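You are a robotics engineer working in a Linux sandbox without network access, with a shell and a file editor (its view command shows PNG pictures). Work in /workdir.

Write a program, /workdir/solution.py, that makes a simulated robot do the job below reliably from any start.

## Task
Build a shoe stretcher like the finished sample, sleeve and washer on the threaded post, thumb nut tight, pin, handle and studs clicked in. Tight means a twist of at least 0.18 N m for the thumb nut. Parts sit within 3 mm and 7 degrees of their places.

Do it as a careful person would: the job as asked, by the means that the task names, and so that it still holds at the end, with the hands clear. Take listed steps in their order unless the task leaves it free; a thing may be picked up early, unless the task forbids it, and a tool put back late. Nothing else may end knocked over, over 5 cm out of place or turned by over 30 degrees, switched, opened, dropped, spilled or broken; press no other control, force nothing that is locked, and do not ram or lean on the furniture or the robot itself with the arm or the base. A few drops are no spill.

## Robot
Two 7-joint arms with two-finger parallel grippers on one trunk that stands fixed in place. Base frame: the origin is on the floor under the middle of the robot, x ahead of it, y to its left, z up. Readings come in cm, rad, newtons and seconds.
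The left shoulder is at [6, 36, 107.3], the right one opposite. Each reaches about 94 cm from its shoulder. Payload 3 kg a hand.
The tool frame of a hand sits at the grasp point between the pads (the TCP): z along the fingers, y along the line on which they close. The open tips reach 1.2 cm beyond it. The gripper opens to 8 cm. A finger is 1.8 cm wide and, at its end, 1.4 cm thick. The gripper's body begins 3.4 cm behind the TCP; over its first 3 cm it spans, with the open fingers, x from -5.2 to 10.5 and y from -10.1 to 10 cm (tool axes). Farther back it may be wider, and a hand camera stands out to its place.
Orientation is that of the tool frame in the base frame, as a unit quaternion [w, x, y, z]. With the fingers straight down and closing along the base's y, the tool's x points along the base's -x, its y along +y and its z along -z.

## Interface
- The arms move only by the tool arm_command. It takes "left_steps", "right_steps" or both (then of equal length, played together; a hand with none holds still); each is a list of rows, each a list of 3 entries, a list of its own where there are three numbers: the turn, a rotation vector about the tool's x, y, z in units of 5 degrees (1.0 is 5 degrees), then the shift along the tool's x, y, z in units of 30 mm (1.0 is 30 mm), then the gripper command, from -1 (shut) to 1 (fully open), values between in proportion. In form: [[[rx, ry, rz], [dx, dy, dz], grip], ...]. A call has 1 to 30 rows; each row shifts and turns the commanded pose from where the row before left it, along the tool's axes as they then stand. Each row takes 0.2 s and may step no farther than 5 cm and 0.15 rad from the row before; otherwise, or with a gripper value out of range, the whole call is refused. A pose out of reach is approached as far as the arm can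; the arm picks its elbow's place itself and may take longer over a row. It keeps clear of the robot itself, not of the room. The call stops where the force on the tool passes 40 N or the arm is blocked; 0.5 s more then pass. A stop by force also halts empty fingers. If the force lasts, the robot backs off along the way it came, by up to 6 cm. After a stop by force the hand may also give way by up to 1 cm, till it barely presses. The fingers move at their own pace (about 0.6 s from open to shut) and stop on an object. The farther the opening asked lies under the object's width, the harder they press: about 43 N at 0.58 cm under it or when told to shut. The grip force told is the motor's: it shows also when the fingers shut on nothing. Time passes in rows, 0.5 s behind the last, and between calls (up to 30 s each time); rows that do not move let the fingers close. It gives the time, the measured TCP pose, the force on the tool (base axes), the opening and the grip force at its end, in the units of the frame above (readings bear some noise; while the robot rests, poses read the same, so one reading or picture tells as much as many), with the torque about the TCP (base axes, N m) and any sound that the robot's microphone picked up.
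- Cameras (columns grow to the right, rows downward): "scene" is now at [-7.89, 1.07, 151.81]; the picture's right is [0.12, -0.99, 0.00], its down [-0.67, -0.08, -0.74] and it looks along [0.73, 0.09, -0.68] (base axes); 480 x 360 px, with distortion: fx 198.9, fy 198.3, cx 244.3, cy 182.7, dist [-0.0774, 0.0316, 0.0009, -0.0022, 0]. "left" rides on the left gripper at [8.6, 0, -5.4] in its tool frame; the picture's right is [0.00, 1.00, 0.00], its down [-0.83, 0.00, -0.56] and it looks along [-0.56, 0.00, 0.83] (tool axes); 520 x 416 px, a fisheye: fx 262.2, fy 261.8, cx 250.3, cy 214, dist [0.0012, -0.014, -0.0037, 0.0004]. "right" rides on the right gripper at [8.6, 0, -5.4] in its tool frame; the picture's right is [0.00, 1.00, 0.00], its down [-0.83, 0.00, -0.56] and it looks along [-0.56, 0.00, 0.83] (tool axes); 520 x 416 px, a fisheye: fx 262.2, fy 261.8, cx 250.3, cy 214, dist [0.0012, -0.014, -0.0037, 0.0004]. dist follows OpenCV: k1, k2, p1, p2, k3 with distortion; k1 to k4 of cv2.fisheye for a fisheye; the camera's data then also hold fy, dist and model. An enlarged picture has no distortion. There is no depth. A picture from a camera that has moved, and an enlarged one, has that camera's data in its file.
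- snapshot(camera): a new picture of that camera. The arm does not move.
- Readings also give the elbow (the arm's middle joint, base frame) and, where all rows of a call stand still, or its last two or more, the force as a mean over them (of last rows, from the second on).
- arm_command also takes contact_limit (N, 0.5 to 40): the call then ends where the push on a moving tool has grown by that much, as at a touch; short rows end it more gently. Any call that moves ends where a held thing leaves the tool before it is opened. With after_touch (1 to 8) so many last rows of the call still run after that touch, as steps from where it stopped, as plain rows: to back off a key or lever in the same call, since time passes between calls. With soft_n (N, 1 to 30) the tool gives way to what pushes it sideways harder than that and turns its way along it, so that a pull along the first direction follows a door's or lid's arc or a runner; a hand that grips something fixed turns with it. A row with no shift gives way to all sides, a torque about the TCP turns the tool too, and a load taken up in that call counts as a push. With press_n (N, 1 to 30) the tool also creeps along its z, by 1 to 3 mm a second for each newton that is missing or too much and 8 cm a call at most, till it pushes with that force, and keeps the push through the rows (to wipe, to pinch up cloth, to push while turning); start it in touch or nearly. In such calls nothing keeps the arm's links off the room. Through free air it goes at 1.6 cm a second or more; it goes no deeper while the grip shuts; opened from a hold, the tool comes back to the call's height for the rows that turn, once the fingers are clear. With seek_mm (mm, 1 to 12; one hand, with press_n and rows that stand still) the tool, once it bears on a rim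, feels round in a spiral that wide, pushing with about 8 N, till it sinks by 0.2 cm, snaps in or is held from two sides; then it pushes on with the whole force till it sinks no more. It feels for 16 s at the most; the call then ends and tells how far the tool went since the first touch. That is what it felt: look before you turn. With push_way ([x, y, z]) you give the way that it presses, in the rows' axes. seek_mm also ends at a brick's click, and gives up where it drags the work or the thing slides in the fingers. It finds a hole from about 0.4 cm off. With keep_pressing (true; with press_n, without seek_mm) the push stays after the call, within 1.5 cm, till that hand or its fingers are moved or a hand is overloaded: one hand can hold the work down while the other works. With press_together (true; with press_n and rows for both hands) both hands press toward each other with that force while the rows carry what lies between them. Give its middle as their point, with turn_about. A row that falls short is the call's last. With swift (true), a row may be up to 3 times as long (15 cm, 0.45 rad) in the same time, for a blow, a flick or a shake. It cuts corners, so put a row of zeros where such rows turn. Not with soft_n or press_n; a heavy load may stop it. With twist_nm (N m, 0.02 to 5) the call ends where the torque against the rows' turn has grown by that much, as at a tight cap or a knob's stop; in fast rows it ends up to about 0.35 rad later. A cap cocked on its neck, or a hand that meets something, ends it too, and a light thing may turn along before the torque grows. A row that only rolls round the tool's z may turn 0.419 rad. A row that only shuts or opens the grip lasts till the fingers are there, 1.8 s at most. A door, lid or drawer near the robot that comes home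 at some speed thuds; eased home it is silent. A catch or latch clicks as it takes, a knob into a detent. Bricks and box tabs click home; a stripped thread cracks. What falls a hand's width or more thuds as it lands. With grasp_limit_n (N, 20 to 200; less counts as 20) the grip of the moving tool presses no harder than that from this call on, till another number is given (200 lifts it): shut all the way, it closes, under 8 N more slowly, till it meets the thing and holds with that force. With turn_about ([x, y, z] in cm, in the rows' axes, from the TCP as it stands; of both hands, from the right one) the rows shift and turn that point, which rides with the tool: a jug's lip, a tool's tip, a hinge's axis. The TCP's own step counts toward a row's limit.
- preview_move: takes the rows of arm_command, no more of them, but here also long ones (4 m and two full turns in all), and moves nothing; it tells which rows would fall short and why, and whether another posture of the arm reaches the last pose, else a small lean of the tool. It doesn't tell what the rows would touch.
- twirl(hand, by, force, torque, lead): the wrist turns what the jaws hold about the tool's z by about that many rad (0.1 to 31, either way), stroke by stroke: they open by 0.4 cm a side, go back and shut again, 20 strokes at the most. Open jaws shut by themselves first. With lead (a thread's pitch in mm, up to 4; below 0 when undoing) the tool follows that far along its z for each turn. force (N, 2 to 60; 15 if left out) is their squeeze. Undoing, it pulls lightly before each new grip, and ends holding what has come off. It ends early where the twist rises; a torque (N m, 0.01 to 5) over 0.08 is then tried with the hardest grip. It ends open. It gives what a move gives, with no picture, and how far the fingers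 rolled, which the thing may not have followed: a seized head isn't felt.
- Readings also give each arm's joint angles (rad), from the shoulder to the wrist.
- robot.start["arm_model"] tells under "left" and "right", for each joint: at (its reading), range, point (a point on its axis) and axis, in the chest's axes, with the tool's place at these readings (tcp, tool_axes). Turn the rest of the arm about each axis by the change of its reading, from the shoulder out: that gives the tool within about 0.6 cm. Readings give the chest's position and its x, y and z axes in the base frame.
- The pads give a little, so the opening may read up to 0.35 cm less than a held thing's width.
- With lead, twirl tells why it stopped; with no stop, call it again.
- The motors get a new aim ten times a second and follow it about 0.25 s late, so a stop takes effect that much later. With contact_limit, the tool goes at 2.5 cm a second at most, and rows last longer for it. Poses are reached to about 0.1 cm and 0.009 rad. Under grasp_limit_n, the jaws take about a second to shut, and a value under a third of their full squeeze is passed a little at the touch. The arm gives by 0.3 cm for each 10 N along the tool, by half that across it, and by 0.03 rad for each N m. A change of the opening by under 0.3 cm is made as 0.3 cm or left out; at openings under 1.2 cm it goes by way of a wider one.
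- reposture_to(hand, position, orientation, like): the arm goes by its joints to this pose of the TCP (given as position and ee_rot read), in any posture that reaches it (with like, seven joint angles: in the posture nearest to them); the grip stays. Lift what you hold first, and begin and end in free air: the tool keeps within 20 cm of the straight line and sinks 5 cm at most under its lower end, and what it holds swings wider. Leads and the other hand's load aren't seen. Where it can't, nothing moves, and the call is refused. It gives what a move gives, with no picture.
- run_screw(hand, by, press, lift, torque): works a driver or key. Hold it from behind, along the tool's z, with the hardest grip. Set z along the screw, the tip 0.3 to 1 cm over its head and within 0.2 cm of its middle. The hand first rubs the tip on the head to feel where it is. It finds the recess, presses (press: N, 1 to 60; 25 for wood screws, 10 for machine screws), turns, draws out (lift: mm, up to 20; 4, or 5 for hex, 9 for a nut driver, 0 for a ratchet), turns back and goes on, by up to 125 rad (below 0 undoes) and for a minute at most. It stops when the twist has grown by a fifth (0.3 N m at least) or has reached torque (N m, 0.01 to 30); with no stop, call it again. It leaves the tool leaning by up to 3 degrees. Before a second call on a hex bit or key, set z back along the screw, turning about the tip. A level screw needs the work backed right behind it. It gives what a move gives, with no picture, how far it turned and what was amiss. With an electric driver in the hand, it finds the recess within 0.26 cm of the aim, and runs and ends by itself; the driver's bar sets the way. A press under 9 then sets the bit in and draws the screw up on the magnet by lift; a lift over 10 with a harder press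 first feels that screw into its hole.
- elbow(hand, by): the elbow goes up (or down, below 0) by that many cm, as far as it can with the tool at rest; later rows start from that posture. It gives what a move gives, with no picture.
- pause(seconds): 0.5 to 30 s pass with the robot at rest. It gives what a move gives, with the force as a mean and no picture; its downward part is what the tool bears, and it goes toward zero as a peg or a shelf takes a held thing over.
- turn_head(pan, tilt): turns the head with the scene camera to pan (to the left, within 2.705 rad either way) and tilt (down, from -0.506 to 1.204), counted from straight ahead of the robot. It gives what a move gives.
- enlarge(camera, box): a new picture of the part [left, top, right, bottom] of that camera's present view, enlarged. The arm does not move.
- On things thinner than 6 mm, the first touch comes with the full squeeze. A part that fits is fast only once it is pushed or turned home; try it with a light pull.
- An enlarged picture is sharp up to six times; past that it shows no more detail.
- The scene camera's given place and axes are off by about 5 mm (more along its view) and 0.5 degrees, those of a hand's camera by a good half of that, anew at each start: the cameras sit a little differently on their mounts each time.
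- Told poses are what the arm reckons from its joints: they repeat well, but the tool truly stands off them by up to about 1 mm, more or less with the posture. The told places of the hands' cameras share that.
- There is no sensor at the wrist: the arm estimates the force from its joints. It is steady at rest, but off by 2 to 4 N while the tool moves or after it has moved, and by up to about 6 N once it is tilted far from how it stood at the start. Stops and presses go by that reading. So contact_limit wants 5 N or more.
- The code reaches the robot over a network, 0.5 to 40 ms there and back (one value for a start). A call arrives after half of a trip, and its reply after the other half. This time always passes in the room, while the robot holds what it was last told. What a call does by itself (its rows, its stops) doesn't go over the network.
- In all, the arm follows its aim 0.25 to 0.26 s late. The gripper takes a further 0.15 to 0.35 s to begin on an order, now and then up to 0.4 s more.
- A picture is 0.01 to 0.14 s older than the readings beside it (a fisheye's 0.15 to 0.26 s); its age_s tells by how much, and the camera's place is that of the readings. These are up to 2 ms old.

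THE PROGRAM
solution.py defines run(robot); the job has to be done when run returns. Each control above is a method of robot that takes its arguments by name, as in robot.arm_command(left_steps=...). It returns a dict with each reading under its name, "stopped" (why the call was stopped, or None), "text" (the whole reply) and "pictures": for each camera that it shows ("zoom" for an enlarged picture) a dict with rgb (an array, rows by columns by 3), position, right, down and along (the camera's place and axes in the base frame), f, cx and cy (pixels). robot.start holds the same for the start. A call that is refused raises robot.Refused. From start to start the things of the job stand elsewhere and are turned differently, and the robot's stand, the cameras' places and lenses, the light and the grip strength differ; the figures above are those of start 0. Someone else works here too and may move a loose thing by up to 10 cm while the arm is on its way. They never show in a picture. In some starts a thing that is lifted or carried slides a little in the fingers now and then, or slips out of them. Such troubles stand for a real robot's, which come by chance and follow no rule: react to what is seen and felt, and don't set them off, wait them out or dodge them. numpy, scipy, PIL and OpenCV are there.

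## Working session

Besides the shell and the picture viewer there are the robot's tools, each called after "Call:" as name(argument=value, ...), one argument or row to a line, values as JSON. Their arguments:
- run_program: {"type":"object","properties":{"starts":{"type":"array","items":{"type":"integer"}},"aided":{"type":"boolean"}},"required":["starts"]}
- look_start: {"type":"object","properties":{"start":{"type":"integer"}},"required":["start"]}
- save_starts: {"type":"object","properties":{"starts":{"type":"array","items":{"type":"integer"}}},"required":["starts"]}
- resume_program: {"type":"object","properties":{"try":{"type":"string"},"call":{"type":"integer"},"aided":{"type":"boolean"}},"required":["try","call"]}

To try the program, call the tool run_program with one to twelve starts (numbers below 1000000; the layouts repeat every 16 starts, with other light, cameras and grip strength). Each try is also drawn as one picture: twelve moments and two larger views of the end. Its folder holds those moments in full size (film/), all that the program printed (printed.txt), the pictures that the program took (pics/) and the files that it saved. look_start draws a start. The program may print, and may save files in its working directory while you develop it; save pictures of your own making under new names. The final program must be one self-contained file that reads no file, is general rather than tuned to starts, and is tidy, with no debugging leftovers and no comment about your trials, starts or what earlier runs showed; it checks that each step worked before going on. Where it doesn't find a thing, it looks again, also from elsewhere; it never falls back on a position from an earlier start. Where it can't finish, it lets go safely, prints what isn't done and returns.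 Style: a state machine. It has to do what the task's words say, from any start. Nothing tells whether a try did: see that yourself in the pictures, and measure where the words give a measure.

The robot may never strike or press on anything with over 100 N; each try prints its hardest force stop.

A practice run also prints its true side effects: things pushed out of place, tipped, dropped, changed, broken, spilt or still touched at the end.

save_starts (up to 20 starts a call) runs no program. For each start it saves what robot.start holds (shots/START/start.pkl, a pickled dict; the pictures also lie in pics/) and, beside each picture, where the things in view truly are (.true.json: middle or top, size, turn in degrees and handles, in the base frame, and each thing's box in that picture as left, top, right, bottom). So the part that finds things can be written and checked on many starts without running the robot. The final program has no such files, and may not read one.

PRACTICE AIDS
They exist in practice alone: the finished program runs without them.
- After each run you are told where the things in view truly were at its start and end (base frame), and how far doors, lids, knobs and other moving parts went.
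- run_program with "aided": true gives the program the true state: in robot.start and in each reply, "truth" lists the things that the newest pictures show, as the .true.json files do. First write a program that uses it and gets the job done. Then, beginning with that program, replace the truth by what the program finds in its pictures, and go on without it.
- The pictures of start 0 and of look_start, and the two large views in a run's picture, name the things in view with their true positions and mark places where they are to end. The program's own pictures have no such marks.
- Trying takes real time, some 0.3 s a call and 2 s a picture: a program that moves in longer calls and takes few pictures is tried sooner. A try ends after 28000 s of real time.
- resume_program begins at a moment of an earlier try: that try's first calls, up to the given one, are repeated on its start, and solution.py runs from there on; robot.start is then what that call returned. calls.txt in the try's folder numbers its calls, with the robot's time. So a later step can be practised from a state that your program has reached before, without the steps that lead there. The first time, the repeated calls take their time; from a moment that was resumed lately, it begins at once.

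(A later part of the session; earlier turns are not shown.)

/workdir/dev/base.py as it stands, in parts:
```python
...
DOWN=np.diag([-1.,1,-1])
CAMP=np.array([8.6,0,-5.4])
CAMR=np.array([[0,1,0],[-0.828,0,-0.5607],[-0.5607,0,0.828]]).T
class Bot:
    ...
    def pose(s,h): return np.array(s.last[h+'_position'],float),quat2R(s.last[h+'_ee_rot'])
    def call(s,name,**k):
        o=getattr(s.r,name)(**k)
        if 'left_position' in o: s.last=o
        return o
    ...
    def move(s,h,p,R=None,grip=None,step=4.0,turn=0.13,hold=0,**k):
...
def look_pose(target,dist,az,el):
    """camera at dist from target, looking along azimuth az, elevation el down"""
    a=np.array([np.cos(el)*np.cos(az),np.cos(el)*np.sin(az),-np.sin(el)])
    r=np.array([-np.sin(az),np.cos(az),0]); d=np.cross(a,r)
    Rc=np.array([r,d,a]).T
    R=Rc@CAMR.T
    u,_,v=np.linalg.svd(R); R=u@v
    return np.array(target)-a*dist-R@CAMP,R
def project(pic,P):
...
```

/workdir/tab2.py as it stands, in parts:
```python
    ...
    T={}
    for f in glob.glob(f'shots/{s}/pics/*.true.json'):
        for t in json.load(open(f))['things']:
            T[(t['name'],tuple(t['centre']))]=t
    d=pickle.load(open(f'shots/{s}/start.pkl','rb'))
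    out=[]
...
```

Call:
run_program(
  starts=[5],
  aided=true,
)

```text
start 5: the program ran to its end; ended at 15 s after 20 calls; force stops 0; side effects: none; picture: runs/003_start5/film.png
truly, at the start (base frame, cm): stretcher frame middle [44.6, 9.3, 78.4], turned -3.0 degrees; spreader sleeve middle [53.8, 22.5, 77.3], turned -74.0 degrees; left toe half middle [41.9, 33.8, 77.4], turned -19.0 degrees; right toe half middle [52.6, 32.1, 77.4], turned -13.0 degrees; bridge plate middle [36.9, -10.4, 77.4], turned -105.0 degrees; washer middle [36.1, -3.5, 79.0], turned -94.0 degrees; stretcher heel middle [41.5, -28.0, 78.0], turned 22.0 degrees; thumb nut middle [43.0, -17.5, 76.7], turned 50.0 degrees; lock pin middle [37.1, 9.7, 78.0], turned -94.0 degrees; stretcher handle middle [50.6, -11.5, 76.7], turned 1.0 degrees; pressure stud middle [37.8, 19.1, 78.4], turned -94.0 degrees; pressure stud middle [37.4, 14.4, 78.4], turned -94.0 degrees; rest block middle [36.9, -10.4, 76.6], turned -105.0 degrees; shoe box lid middle [75.1, -14.9, 99.8], turned -90.0 degrees; empty size 38 shoe box middle [75.1, -14.9, 98.3], turned -90.0 degrees; finished sample stretcher middle [61.0, 25.0, 78.8], turned 0.0 degrees
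truly, at the end (base frame, cm): stretcher frame middle [44.6, 9.3, 78.4], turned -3.0 degrees; spreader sleeve middle [53.8, 22.5, 77.3], turned -74.0 degrees; left toe half middle [41.9, 33.8, 77.4], turned -19.0 degrees; right toe half middle [52.6, 32.1, 77.4], turned -13.0 degrees; bridge plate middle [36.9, -10.4, 77.4], turned -105.0 degrees; washer middle [36.1, -3.5, 79.0], turned -94.0 degrees; stretcher heel middle [41.5, -28.0, 78.0], turned 22.0 degrees; thumb nut middle [43.0, -17.5, 76.7], turned 50.0 degrees; lock pin middle [37.1, 9.7, 78.0], turned -94.0 degrees; stretcher handle middle [50.6, -11.5, 76.7], turned 1.0 degrees; pressure stud middle [37.8, 19.1, 78.4], turned -94.0 degrees; pressure stud middle [37.4, 14.4, 78.4], turned -94.0 degrees; finished sample stretcher middle [61.0, 25.0, 78.8], turned 0.0 degrees; stapler arm middle [79.1, 35.0, 80.1], turned to -0.0 degrees (shut 0.0, open 9.0); rest block middle [36.9, -10.4, 76.6], turned -105.0 degrees; stapler middle [79.0, 35.0, 77.6], turned -10.0 degrees
truly, parts that move: stapler arm turns from 0 (shut) to 9 (open) degrees: -0 at the start, -0 to -0 on the way, -0 at the end
ap 7.99
time: 2.0
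left_position: [56.14, 25.05, 93.28]
left_ee_rot: [-0.001, -0.001, 1.0, 0.0]
left_wrist_force: [-0.8, 1.2, 0.0]
left_mean force: [-0.63, 0.47, 0.18]
left_wrist_torque: [-0.16, 0.0, -0.08]
left_finger_gap: 7.99
left_finger_force: 0.0
left_joint angles: [0.086, 0.101, 0.129, 2.337, -0.019, 0.705, 0.229]
left_elbow: [17.2, 34.0, 137.89]
right_position: [43.86, -20.88, 101.54]
right_ee_rot: [0.0, 0.0, 1.0, 0.001]
right_wrist_force: [0.4, -1.2, -0.5]
right_mean force: [0.36, -0.76, -0.26]
right_wrist_torque: [-0.01, 0.02, 0.02]
right_finger_gap: 7.99
right_finger_force: 0.0
right_joint angles: [0.251, -0.356, 0.127, 2.599, 0.059, 0.897, 0.335]
right_elbow: [2.49, -35.8, 139.84]
left joints allow a turn about the tool's z of: [3.84, -1.745]
chest position: [0.01, 0.0, 107.31]
chest axes: [[1.0, 0.0, -0.0001], [0.0, 1.0, 0.0], [0.0001, 0.0, 1.0]]
head pan, tilt: [0.119, 0.916]
dict_keys(['stopped', 'text', 'time', 'left_position', 'left_ee_rot', 'left_wrist_force', 'left_mean force', 'left_wrist_torque', 'left_finger_gap', 'left_finger_force', 'left_joint angles', 'left_elbow', 'right_position', 'right_ee_rot', 'right_wrist_force', 'right_mean force', 'right_wrist_torque', 'right_finger_gap', 'right_finger_force', 'right_joint angles', 'right_elbow', "left joints allow a turn about the tool's z of", 'chest position', 'chest axes', 'head pan, tilt', 'truth', 'pictures']) dict_keys([])
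taken
dict_keys(['stopped', 'text', 'taken', 'truth', 'pictures'])
2.23 times; it has an f, cx and cy of its own
{'position': array([47.56, 25.03, 98.66]), 'right': array([-1.e-03,  1.e+00, -7.e-04]), 'down': array([0.8271, 0.0012, 0.5621]), 'along': array([ 5.621e-01,  1.000e-04, -8.271e-01]), 'f': 584.8, 'cx': 427.5, 'cy': 259.8, 'age_s': 0.245, 'rgb': (520, 520, 3)}
2.23 times; it has an f, cx and cy of its own
{'position': array([47.56, 25.03, 98.66]), 'right': array([-1.e-03,  1.e+00, -7.e-04]), 'down': array([0.8271, 0.0012, 0.5621]), 'along': array([ 5.621e-01,  1.000e-04, -8.271e-01]), 'f': 585.8, 'cx': 93.4, 'cy': 259.8, 'age_s': 0.232, 'rgb': (520, 520, 3)}
left move [64.58 25.   93.64] err [ 0.1  -0.03  0.03] [-0.06 -0.2  -0.22] F [0.3, 0.4, -0.1] gap 7.99
left move [47.59 25.   89.57] err [-0.11 -0.05  0.02] [0.19 0.29 0.17] F [-1.5, -0.6, 0.6] gap 7.99
left move [56.56 12.81 92.88] err [0.09 0.02 0.02] [ 0.14 -0.36 -0.18] F [-1.7, -0.8, 0.2] gap 7.99
left move [56.56 37.19 92.88] err [-0.12  0.04 -0.07] [-0.37  0.37  0.3 ] F [-1.0, -0.9, -0.2] gap 7.99
```

```bash
cd /workdir && ls -R runs/003_start5 | head -80; cat runs/003_start5/calls.txt | cut -c1-200; head -c 1500 runs/003_start5/printed.txt
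```

```text
runs/003_start5:
calls.txt
film
film.png
pics
printed.txt
solution.py

runs/003_start5/film:
00_0s.png
01_0s.png
02_7s.png
03_7s.png
04_7s.png
05_7s.png
06_15s.png
07_15s.png
08_15s.png
09_15s.png
10_15s.png
11_15s.png

runs/003_start5/pics:
000_left.json
000_left.png
000_right.json
000_right.png
000_scene.json
000_scene.png
002_left.json
002_left.png
003_zoom.json
003_zoom.png
004_zoom.json
004_zoom.png
006_left.json
006_left.png
007_zoom.json
007_zoom.png
008_zoom.json
008_zoom.png
011_left.json
011_left.png
012_zoom.json
012_zoom.png
013_zoom.json
013_zoom.png
015_left.json
015_left.png
016_zoom.json
016_zoom.png
017_zoom.json
017_zoom.png
020_left.json
020_left.png
021_zoom.json
021_zoom.png
022_zoom.json
022_zoom.png
1 2.0 s arm_command
2 2.0 s snapshot
3 2.0 s enlarge
4 2.0 s enlarge
5 4.0 s arm_command
6 4.0 s snapshot
7 4.0 s enlarge
8 4.0 s enlarge
9 7.2 s arm_command
10 7.2 s snapshot
11 7.3 s enlarge
12 7.3 s enlarge
13 10.2 s arm_command
14 10.2 s snapshot
15 10.3 s enlarge
16 10.3 s enlarge
17 15.0 s arm_command
18 15.0 s snapshot
19 15.0 s enlarge
20 15.1 s enlarge
[{'name': 'stretcher frame', 'centre': [44.6, 9.3, 78.4], 'size': [5.0, 23.9, 4.8], 'yaw': -3.0, 'tilt': 0, 'foot_top_z': [76.0, 80.8]}, {'name': 'spreader sleeve', 'centre': [53.8, 22.5, 77.3], 'size': [1.4, 1.4, 2.7], 'yaw': -74.0, 'tilt': 0, 'foot_top_z': [76.0, 78.7]}]
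left move [56.17 25.   93.28] err [-0.03  0.05 -0.  ] [0.   0.01 0.11] F [-0.8, 1.2, 0.0] gap 7.99
time: 2.0
left_position: [56.14, 25.05, 93.28]
left_ee_rot: [-0.001, -0.001, 1.0, 0.0]
left_wrist_force: [-0.8, 1.2, 0.0]
left_mean force: [-0.63, 0.47, 0.18]
left_wrist_torque: [-0.16, 0.0, -0.08]
left_finger_gap: 7.99
left_finger_force: 0.0
left_joint angles: [0.086, 0.101, 0.129, 2.337, -0.019, 0.705, 0.229]
left_elbow: [17.2, 34.0, 137.89]
right_position: [43.86, -20.88, 101.54]
right_ee_rot: [0.0, 0.0, 1.0, 0.001]
right_wrist_force: [0.4, -1.2, -0.5]
right_mean force: [0.36, -0.76, -0.26]
right_wrist_torque: [-0.01, 0.02, 0.02]
right_finger_gap: 7.99
right_finger_force: 0.0
right_joint angles: [0.251, -0.356, 0.127, 2.599, 0.059, 0.897, 0.335]
right_elbow: [2.49, -35.8, 139.84]
left joints allow a turn about the tool's z of: [3.84, -1.745]
chest position: [0.01, 0.0, 107.31]
chest axes: [[1.0, 0.0, -0.0001], [0.0, 1.0, 0.0], [0.0001, 0.0, 1.0]]
head pan, tilt: [0.119, 0.916]
dict_keys(['stopped', 'text', 'time', 'left_position', 'left_ee_rot', 'left_wrist_force', 'left_mean force', 'left_wrist_torque', 'left_finger_gap', 'left_finger_force', 'left_joint angles', 'left_elbow', 'right_position', 'right_ee_r
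```

View /workdir/runs/003_start5/film.png

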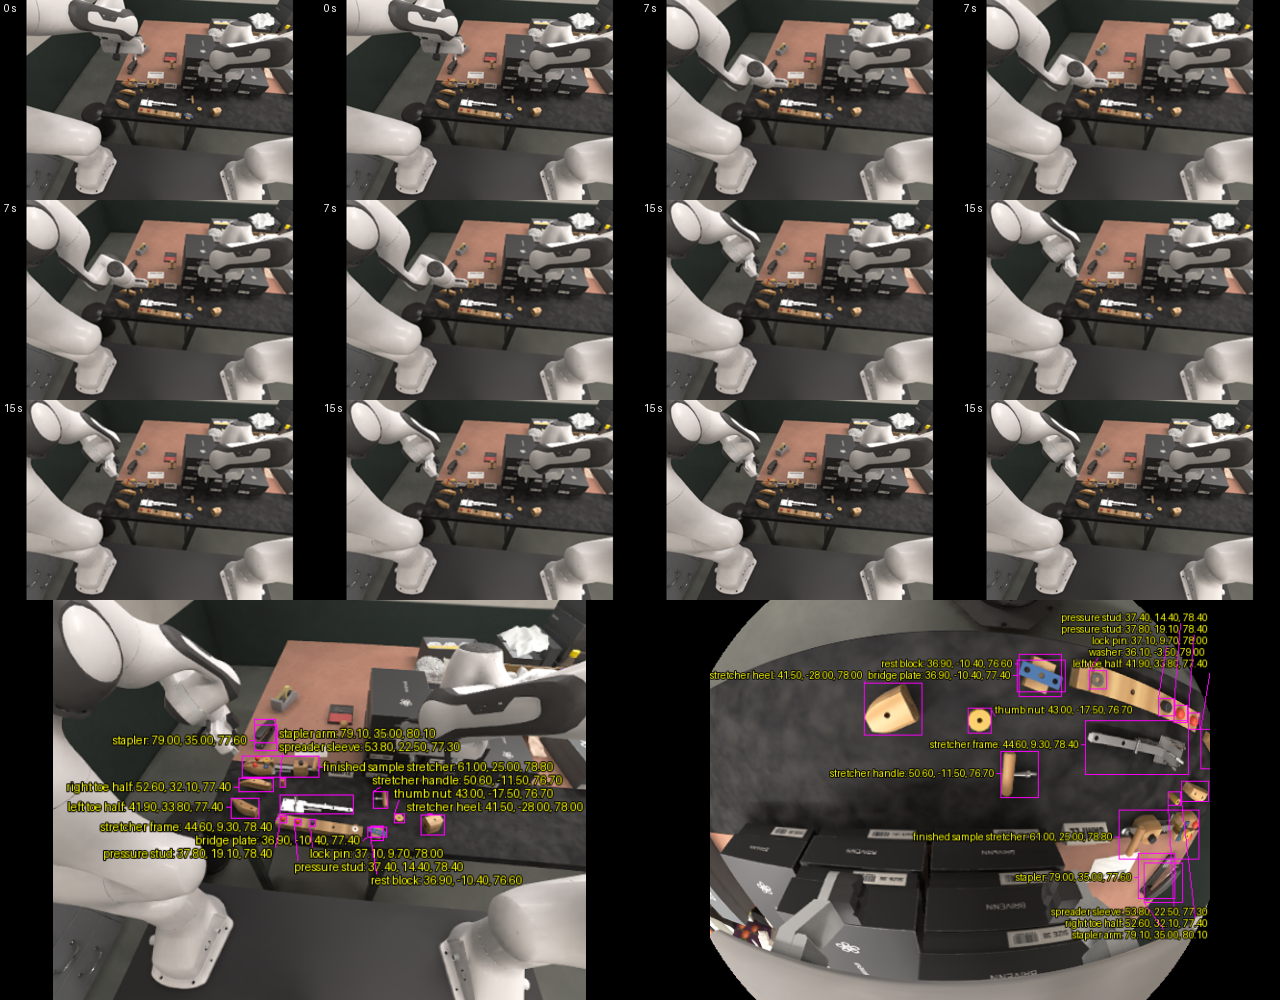

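```bash
cd /workdir && cat > dev/mont.py <<'E'
import sys,cv2,numpy as np
# usage: mont.py out cols size files...
out,cols,size=sys.argv[1],int(sys.argv[2]),int(sys.argv[3])
ims=[]
for f in sys.argv[4:]:
    im=cv2.imread(f); s=size/max(im.shape[:2]); im=cv2.resize(im,None,fx=s,fy=s,interpolation=cv2.INTER_AREA if s<1 else cv2.INTER_CUBIC)
    cv2.putText(im,f.split('/')[-1][:-4],(3,12),0,0.4,(0,255,255),1); ims.append(im)
H=max(i.shape[0] for i in ims); W=max(i.shape[1] for i in ims)
rows=(len(ims)+cols-1)//cols
M=np.zeros((rows*H,cols*W,3),np.uint8)
for i,im in enumerate(ims): M[i//cols*H:i//cols*H+im.shape[0],i%cols*W:i%cols*W+im.shape[1]]=im
cv2.imwrite(out,M)
E
P=runs/003_start5/pics; python3 dev/mont.py pics/m.png 2 620 $P/003_zoom.png $P/004_zoom.png $P/007_zoom.png $P/008_zoom.png;  python3 dev/mont.py pics/m2.png 3 520 $P/012_zoom.png $P/013_zoom.png $P/016_zoom.png $P/017_zoom.png $P/021_zoom.png $P/022_zoom.png
```

```text
(no output)
```

View /workdir/pics/m.png

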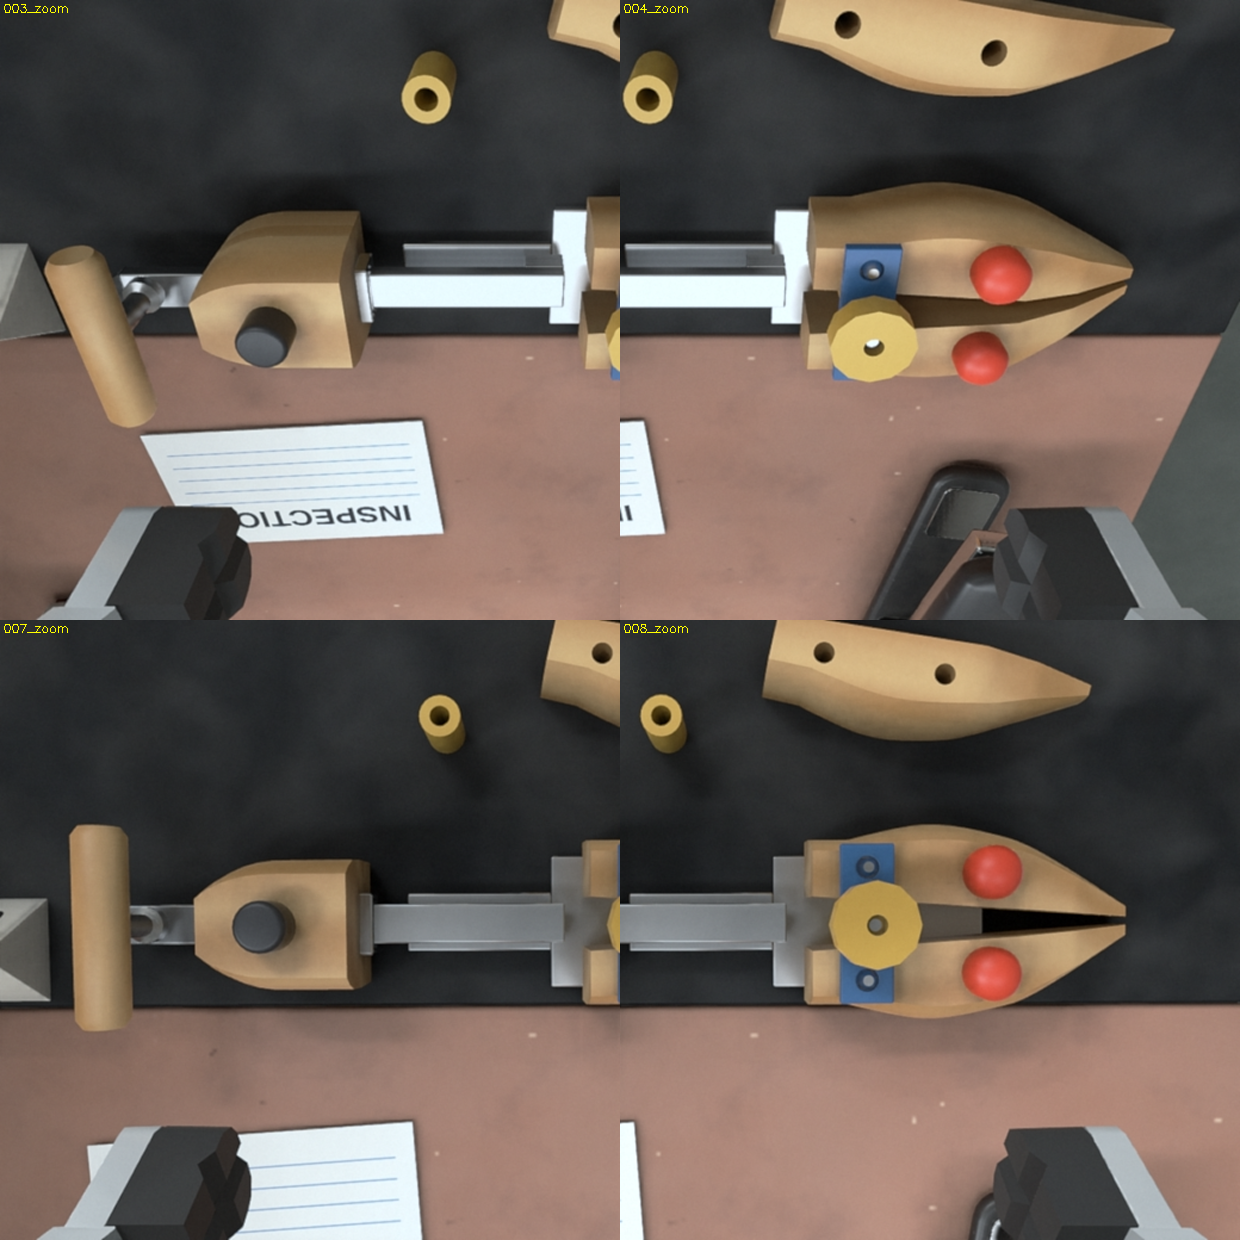

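View /workdir/pics/m2.png

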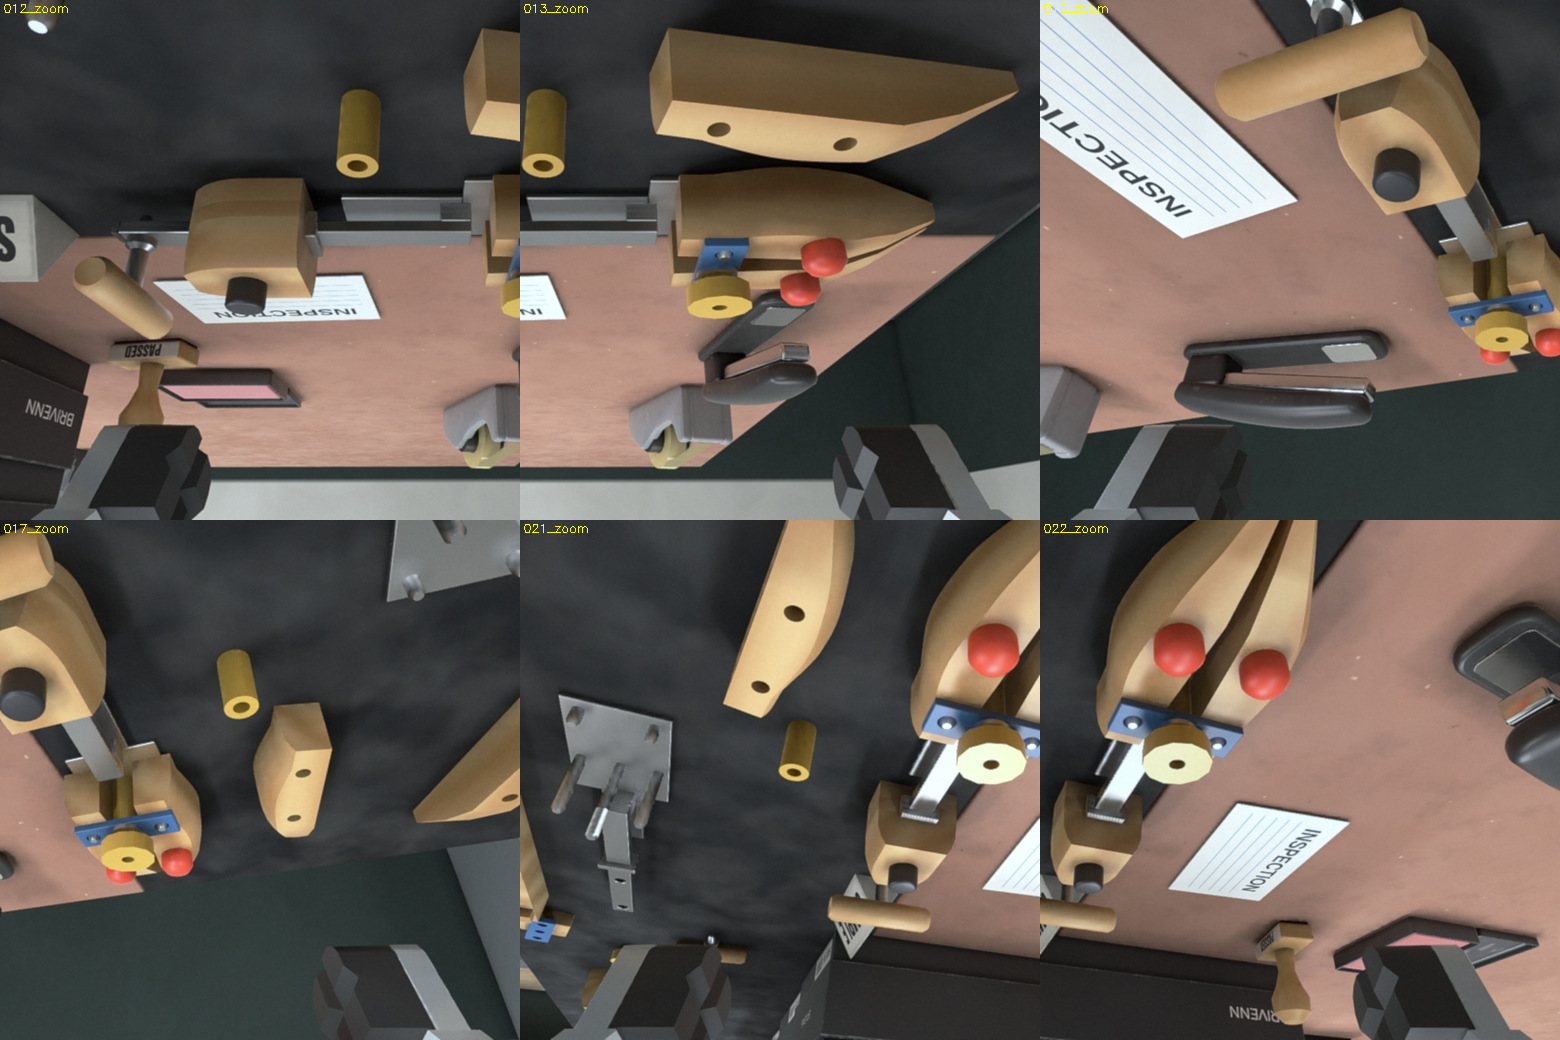

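```bash
cd /workdir && cat >> dev/base.py <<'E'
def cam_of(b,h):
    p,R=b.pose(h); c=dict(b.r.start['pictures'][h]); c.pop('rgb')
    Rc=R@CAMR
    c.update(position=p+R@CAMP,right=Rc[:,0],down=Rc[:,1],along=Rc[:,2]); return c
def zoom(b,h,P,size):
    c=cam_of(b,h); u=project(c,P)[0]; r=max(size/2/np.linalg.norm(np.array(P)-c['position'])*c['f'],30)
    box=[int(max(0,u[0]-r)),int(max(0,u[1]-r)),int(min(519,u[0]+r)),int(min(415,u[1]+r))]
    return b.call('enlarge',camera=h,box=box)['pictures']['zoom']
E
cat > dev/ex2.py <<'E'
def run(robot):
    b=Bot(robot); S={}
    def view(h,name,c,az,el,dist,zs):
        p,R=look_pose(np.array(c),dist,np.radians(az),np.radians(el))
        o=b.move(h,p,R,hold=2)
        for i,(P,sz) in enumerate(zs):
            S['%s_%d_%d_%d'%(name,az,el,i)]=zoom(b,h,P,sz)
    pl=[45.1,17.5,78]; en=[44.1,1.5,78]
    for az,el in [(0,88),(0,56),(0,20),(-60,40),(60,40)]:
        view('left','plate',pl,az,el,20,[(pl,11)])
    for az,el in [(60,35),(0,88),(0,56),(0,20)]:
        view('left','rail',en,az,el,20,[(en,12),([44.5,9,77.5],12)])
    for az,el in [(0,88),(0,35)]:
        view('left','studs',[37.4,14.4,79],az,el,19,[([37.3,12,79],9),([37.8,19.1,79],6)])
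    b.move('left',[50,30,102],DOWN)
    for az,el in [(0,88),(0,35)]:
        view('right','washer',[36.5,-5,78],az,el,19,[([36.1,-3.5,79],6),([36.9,-10.4,77.4],8),([36.6,3,79],6)])
    for az,el in [(0,88),(0,30)]:
        view('right','handle',[48,-14,76.7],az,el,19,[([50.6,-11.5,76.7],9),([43,-17.5,76.7],5)])
    for az,el in [(0,88),(22,30),(-68,25),(90,25)]:
        view('right','heel',[41.5,-28,78],az,el,21,[([41.5,-28,78],8)])
    pickle.dump(S,open('views.pkl','wb'))
E
cat dev/base.py dev/ex2.py > solution.py
```

```text
(no output)
```

Call:
run_program(
  starts=[5],
)

```text
start 5: the program ran to its end; ended at 56 s after 51 calls; force stops 0; side effects: none; picture: runs/004_start5/film.png
truly, at the start (base frame, cm): stretcher frame middle [44.6, 9.3, 78.4], turned -3.0 degrees; spreader sleeve middle [53.8, 22.5, 77.3], turned -74.0 degrees; left toe half middle [41.9, 33.8, 77.4], turned -19.0 degrees; right toe half middle [52.6, 32.1, 77.4], turned -13.0 degrees; bridge plate middle [36.9, -10.4, 77.4], turned -105.0 degrees; washer middle [36.1, -3.5, 79.0], turned -94.0 degrees; stretcher heel middle [41.5, -28.0, 78.0], turned 22.0 degrees; thumb nut middle [43.0, -17.5, 76.7], turned 50.0 degrees; lock pin middle [37.1, 9.7, 78.0], turned -94.0 degrees; stretcher handle middle [50.6, -11.5, 76.7], turned 1.0 degrees; pressure stud middle [37.8, 19.1, 78.4], turned -94.0 degrees; pressure stud middle [37.4, 14.4, 78.4], turned -94.0 degrees; rest block middle [36.9, -10.4, 76.6], turned -105.0 degrees; shoe box lid middle [75.1, -14.9, 99.8], turned -90.0 degrees; empty size 38 shoe box middle [75.1, -14.9, 98.3], turned -90.0 degrees; finished sample stretcher middle [61.0, 25.0, 78.8], turned 0.0 degrees
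truly, at the end (base frame, cm): stretcher frame middle [44.6, 9.3, 78.4], turned -3.0 degrees; spreader sleeve middle [53.8, 22.5, 77.3], turned -74.0 degrees; left toe half middle [41.9, 33.8, 77.4], turned -19.0 degrees; right toe half middle [52.6, 32.1, 77.4], turned -13.0 degrees; bridge plate middle [36.9, -10.4, 77.4], turned -105.0 degrees; washer middle [36.1, -3.5, 79.0], turned -94.0 degrees; stretcher heel middle [41.5, -28.0, 78.0], turned 22.0 degrees; thumb nut middle [43.0, -17.5, 76.7], turned 50.0 degrees; lock pin middle [37.1, 9.7, 78.0], turned -94.0 degrees; stretcher handle middle [50.6, -11.5, 76.7], turned 1.0 degrees; pressure stud middle [37.8, 19.1, 78.4], turned -94.0 degrees; pressure stud middle [37.4, 14.4, 78.4], turned -94.0 degrees; finished sample stretcher middle [61.0, 25.0, 78.8], turned 0.0 degrees; rest block middle [36.9, -10.4, 76.6], turned -105.0 degrees; shoe box lid middle [75.0, -34.5, 81.9], turned -91.0 degrees; shoe box middle [75.2, -34.7, 89.3], turned -90.0 degrees
truly, parts that move: stapler arm turns from 0 (shut) to 9 (open) degrees: -0 at the start, -0 to -0 on the way, -0 at the end
left move [48.82 17.5  88.84] err [-0.02  0.    0.02] [ 0.25 -0.06  0.05] F [-0.5, 1.2, 0.1] gap 7.99
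left move [42.51 17.5  89.17] err [ 0.05 -0.02 -0.03] [-0.11  0.01 -0.11] F [0.1, -0.1, -0.3] gap 7.99
left move [36.44 17.5  85.51] err [ 0.03  0.03 -0.03] [0.11 0.15 0.04] F [-0.4, -0.2, 1.1] gap 7.99
left move [42.31 22.32 88.02] err [-0.02 -0.01  0.06] [-0.23 -0.16  0.14] F [-1.5, -0.5, -0.6] gap 7.99
left move [42.31 12.68 88.02] err [ 0.03 -0.02 -0.02] [-0.16 -0.01  0.11] F [-0.4, 0.0, 0.0] gap 7.99
left move [40.89 -4.06 87.49] err [-0.03  0.01 -0.1 ] [0.21 0.11 0.21] F [-0.3, 0.4, 0.9] gap 7.99
left move [47.82  1.5  88.84] err [-6.87 -5.42 -1.38] [ 26.99 -46.94  54.06] F [-1.2, 0.1, -0.7] gap 7.99
left move [41.51  1.5  89.17] err [ 0.08 -0.04  0.04] [ 0.23  0.01 -0.11] F [-1.6, -0.2, 0.6] gap 7.99
left move [35.44  1.5  85.51] err [ 0.   -0.03 -0.01] [ 0.   -0.21  0.  ] F [-1.2, 0.3, 0.4] gap 7.99
left move [41.15 14.4  88.84] err [-0.09  0.01 -0.03] [0.   0.05 0.  ] F [-1.4, 0.2, -0.1] gap 7.99
left move [31.8  14.4  87.92] err [ 0.06 -0.01  0.02] [-0.04  0.16  0.23] F [-0.7, -0.3, -0.1] gap 7.99
left move [ 50.  30. 102.] err [-0.06 -0.07 -0.03] [-0.11 -0.11 -0.11] F [-0.7, 1.2, -0.1] gap 7.99
right move [40.25 -5.   87.84] err [-0.01 -0.01 -0.02] [-0.03 -0.06 -0.11] F [1.1, -1.8, 0.3] gap 7.99
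right move [30.9  -5.   86.92] err [ 0.02 -0.06  0.04] [ 0.02  0.16 -0.11] F [2.0, -2.3, 0.5] gap 7.99
STOP stopped in row 9 (right hand): the arm was blocked; the commanded pose is now the measured one
right move [ 51.75 -14.    86.54] err [-2.82  1.25  0.18] [ 0.06 -7.4   0.22] F [1.0, -2.1, -1.3] gap 7.99
right move [ 41.64 -14.    85.1 ] err [0.06 0.   0.06] [-0.14  0.24  0.09] F [0.2, -0.2, 0.1] gap 7.99
right move [ 45.18 -28.    89.84] err [-0.09  0.03 -0.06] [ 0.05 -0.42 -0.25] F [0.1, -2.3, -0.9] gap 7.99
right move [ 34.   -31.03  87.4 ] err [2.   0.38 0.36] [-1.86  9.39 -3.28] F [0.4, -1.0, -1.0] gap 7.99
right move [ 38.17 -19.77  86.66] err [-0.03  0.06  0.01] [0.12 0.19 0.02] F [3.5, -4.4, -0.6] gap 7.99
right move [ 41.5  -36.88  86.66] err [0.02 0.   0.07] [-0.23  0.31  0.09] F [0.3, -1.5, 0.5] gap 7.99
```

```bash
cd /workdir && ls runs/004_start5 && mkdir -p pics/v && python3 -c "
import pickle,cv2
S=pickle.load(open('runs/004_start5/views.pkl','rb'))
for k,v in S.items(): cv2.imwrite('pics/v/'+k+'.png',v['rgb'][...,::-1]); print(k,v['rgb'].shape,v['f'],end='; ')
"; python3 dev/mont.py pics/m.png 3 520 pics/v/plate* pics/v/rail_60_35_0.png; python3 dev/mont.py pics/m2.png 2 520 pics/v/rail_0_56* pics/v/rail_0_20*
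```

```text
calls.txt
film
film.png
pics
printed.txt
solution.py
views.pkl
plate_0_88_0 (520, 520, 3) 895.6; plate_0_56_0 (520, 520, 3) 891.7; plate_0_20_0 (520, 520, 3) 895.6; plate_-60_40_0 (520, 520, 3) 897.1; plate_60_40_0 (520, 520, 3) 897.1; rail_60_35_0 (520, 520, 3) 808.3; rail_60_35_1 (520, 520, 3) 1036.4; rail_0_88_0 (520, 520, 3) 808.3; rail_0_88_1 (520, 520, 3) 1030.2; rail_0_56_0 (520, 520, 3) 813.4; rail_0_56_1 (520, 520, 3) 781.2; rail_0_20_0 (520, 520, 3) 808.3; rail_0_20_1 (520, 520, 3) 770.7; studs_0_88_0 (520, 520, 3) 1036.4; studs_0_88_1 (520, 520, 3) 1572.0; studs_0_35_0 (520, 520, 3) 1028.1; studs_0_35_1 (520, 520, 3) 1598.9; washer_0_88_0 (520, 520, 3) 1518.6; washer_0_88_1 (520, 520, 3) 1184.5; washer_0_88_2 (520, 520, 3) 1376.3; washer_0_35_0 (520, 520, 3) 1514.1; washer_0_35_1 (520, 520, 3) 1188.6; washer_0_35_2 (520, 520, 3) 1433.9; handle_0_88_0 (520, 520, 3) 1051.2; handle_0_88_1 (520, 520, 3) 1772.6; handle_0_30_0 (520, 520, 3) 1169.6; handle_0_30_1 (520, 520, 3) 1410.3; heel_0_88_0 (520, 520, 3) 1314.7; heel_22_30_0 (520, 520, 3) 1269.3; heel_-68_25_0 (520, 520, 3) 1328.3; heel_90_25_0 (520, 520, 3) 1328.3; 
```

View /workdir/pics/m.png

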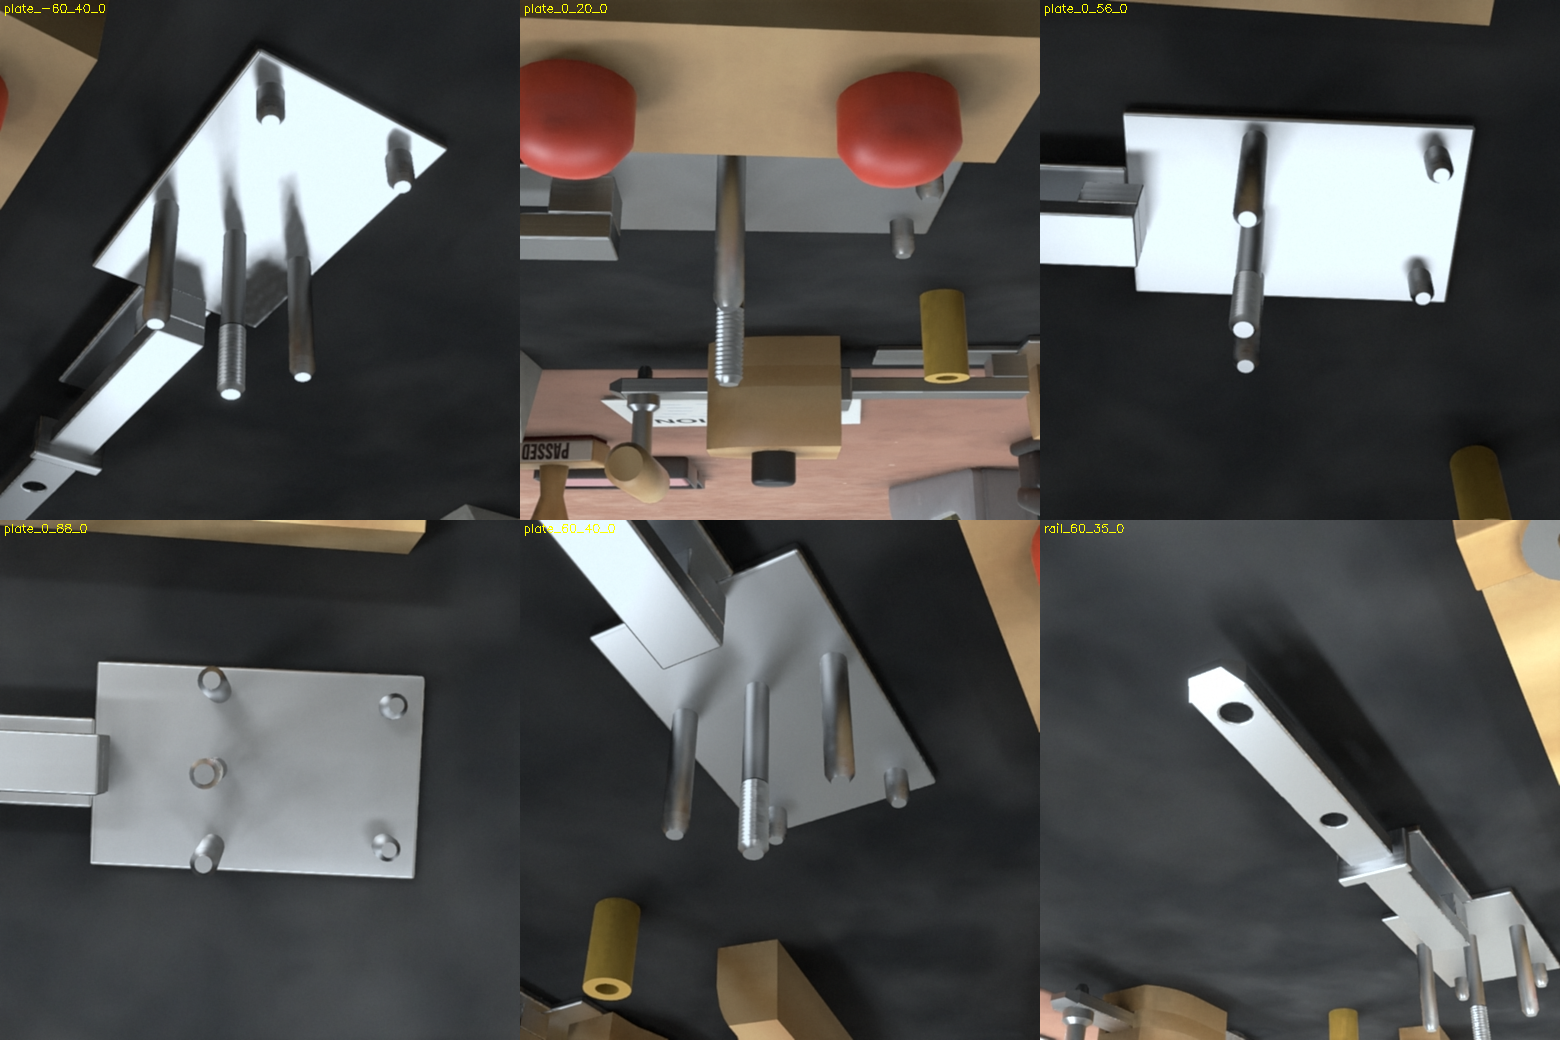

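View /workdir/pics/m2.png

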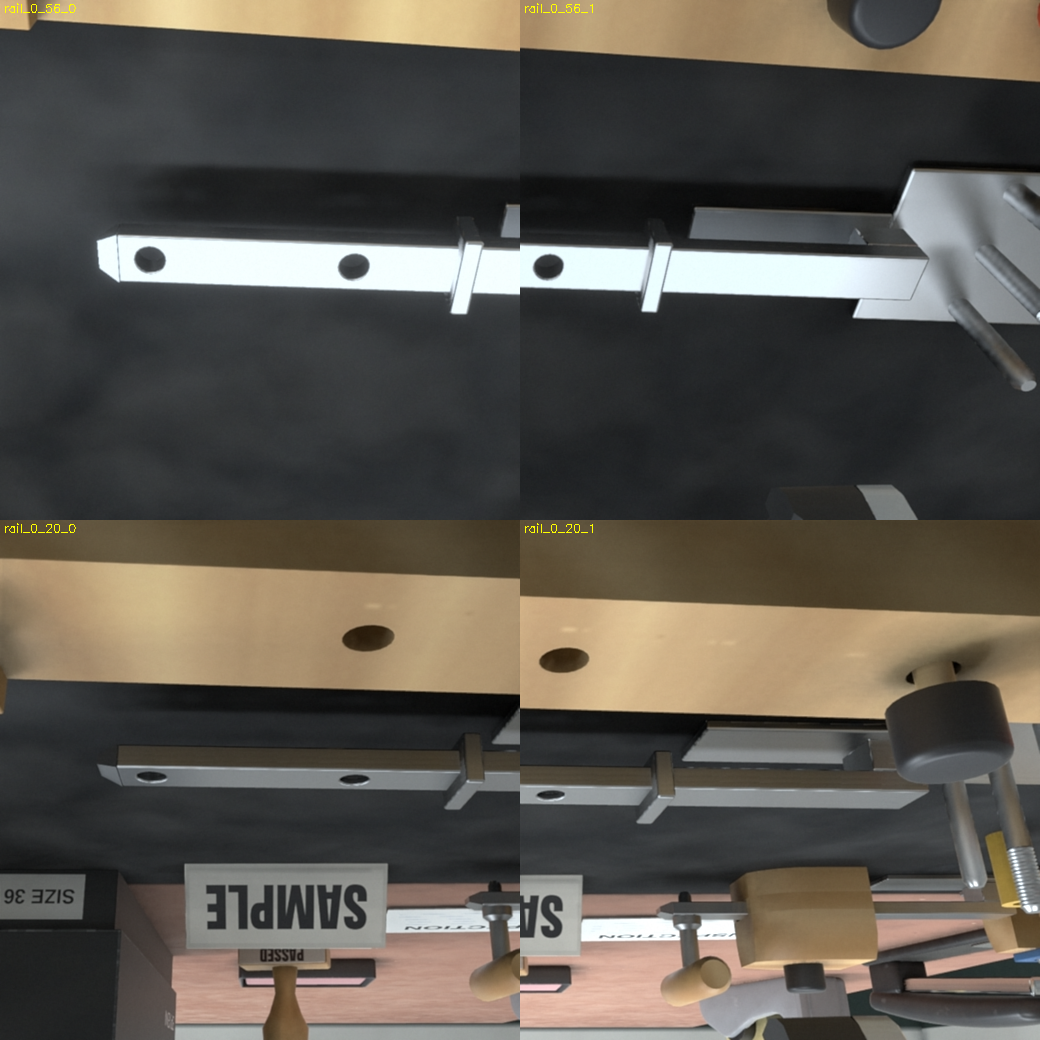

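```bash
cd /workdir && python3 dev/mont.py pics/m.png 4 390 pics/v/studs* pics/v/washer_0_88_[01]* pics/v/washer_0_35_[01]* pics/v/handle* pics/v/heel*
```

```text
(no output)
```

View /workdir/pics/m.png

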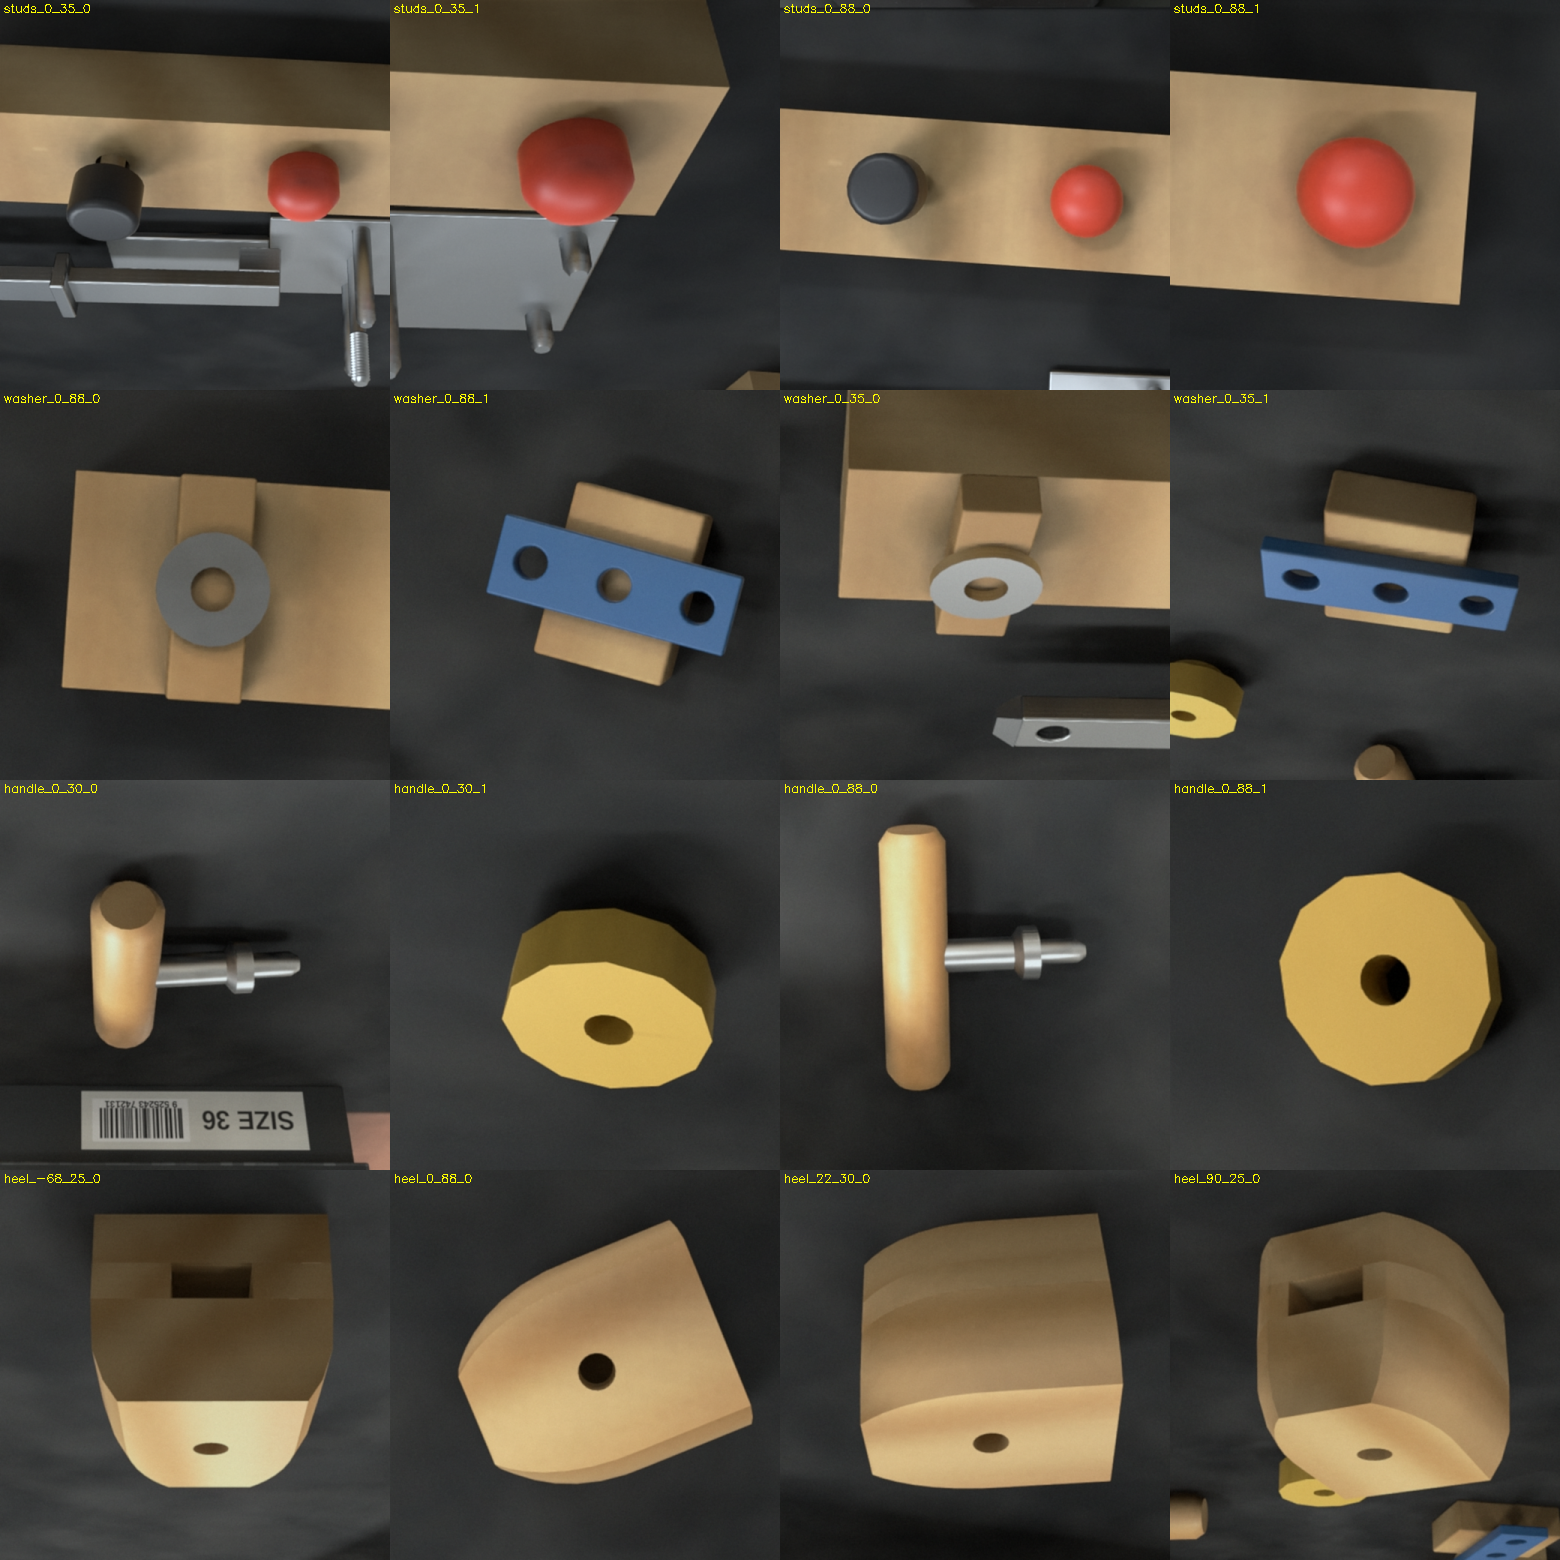

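```bash
cd /workdir && cat > dev/ortho0.py <<'E'
import sys; sys.path.insert(0,'dev')
from base import *
import json,glob
ims=[]
for s in range(16):
    d=pickle.load(open(f'shots/{s}/start.pkl','rb'))
    T={}
    for f in glob.glob(f'shots/{s}/pics/*.true.json'):
        for t in json.load(open(f))['things']: T[t['name']]=t
    c=T['lock pin']['centre']
    xs=np.arange(c[0]+36,c[0]-14,-0.25); ys=np.arange(c[1]+45,c[1]-52,-0.25)
    X,Y=np.meshgrid(xs,ys,indexing='ij'); P=np.stack([X,Y,X*0+76.5],-1).reshape(-1,3)
    o=[];w=[]
    for h in('left','right'):
        p=d['pictures'][h]; u=project(p,P).reshape(*X.shape,2).astype(np.float32)
        o.append(cv2.remap(p['rgb'],u[...,0],u[...,1],cv2.INTER_CUBIC)); w.append(np.hypot(X-p['position'][0],Y-p['position'][1]))
    im=np.where((w[0]<w[1])[...,None],o[0],o[1])[...,::-1].copy(); cv2.putText(im,str(s),(3,14),0,0.5,(0,255,255),1); ims.append(im[:200,:388])
cv2.imwrite('pics/m.png',np.vstack([np.hstack(ims[i:i+4]) for i in range(0,16,4)]))
E
python3 dev/ortho0.py
```

```text
(no output)
```

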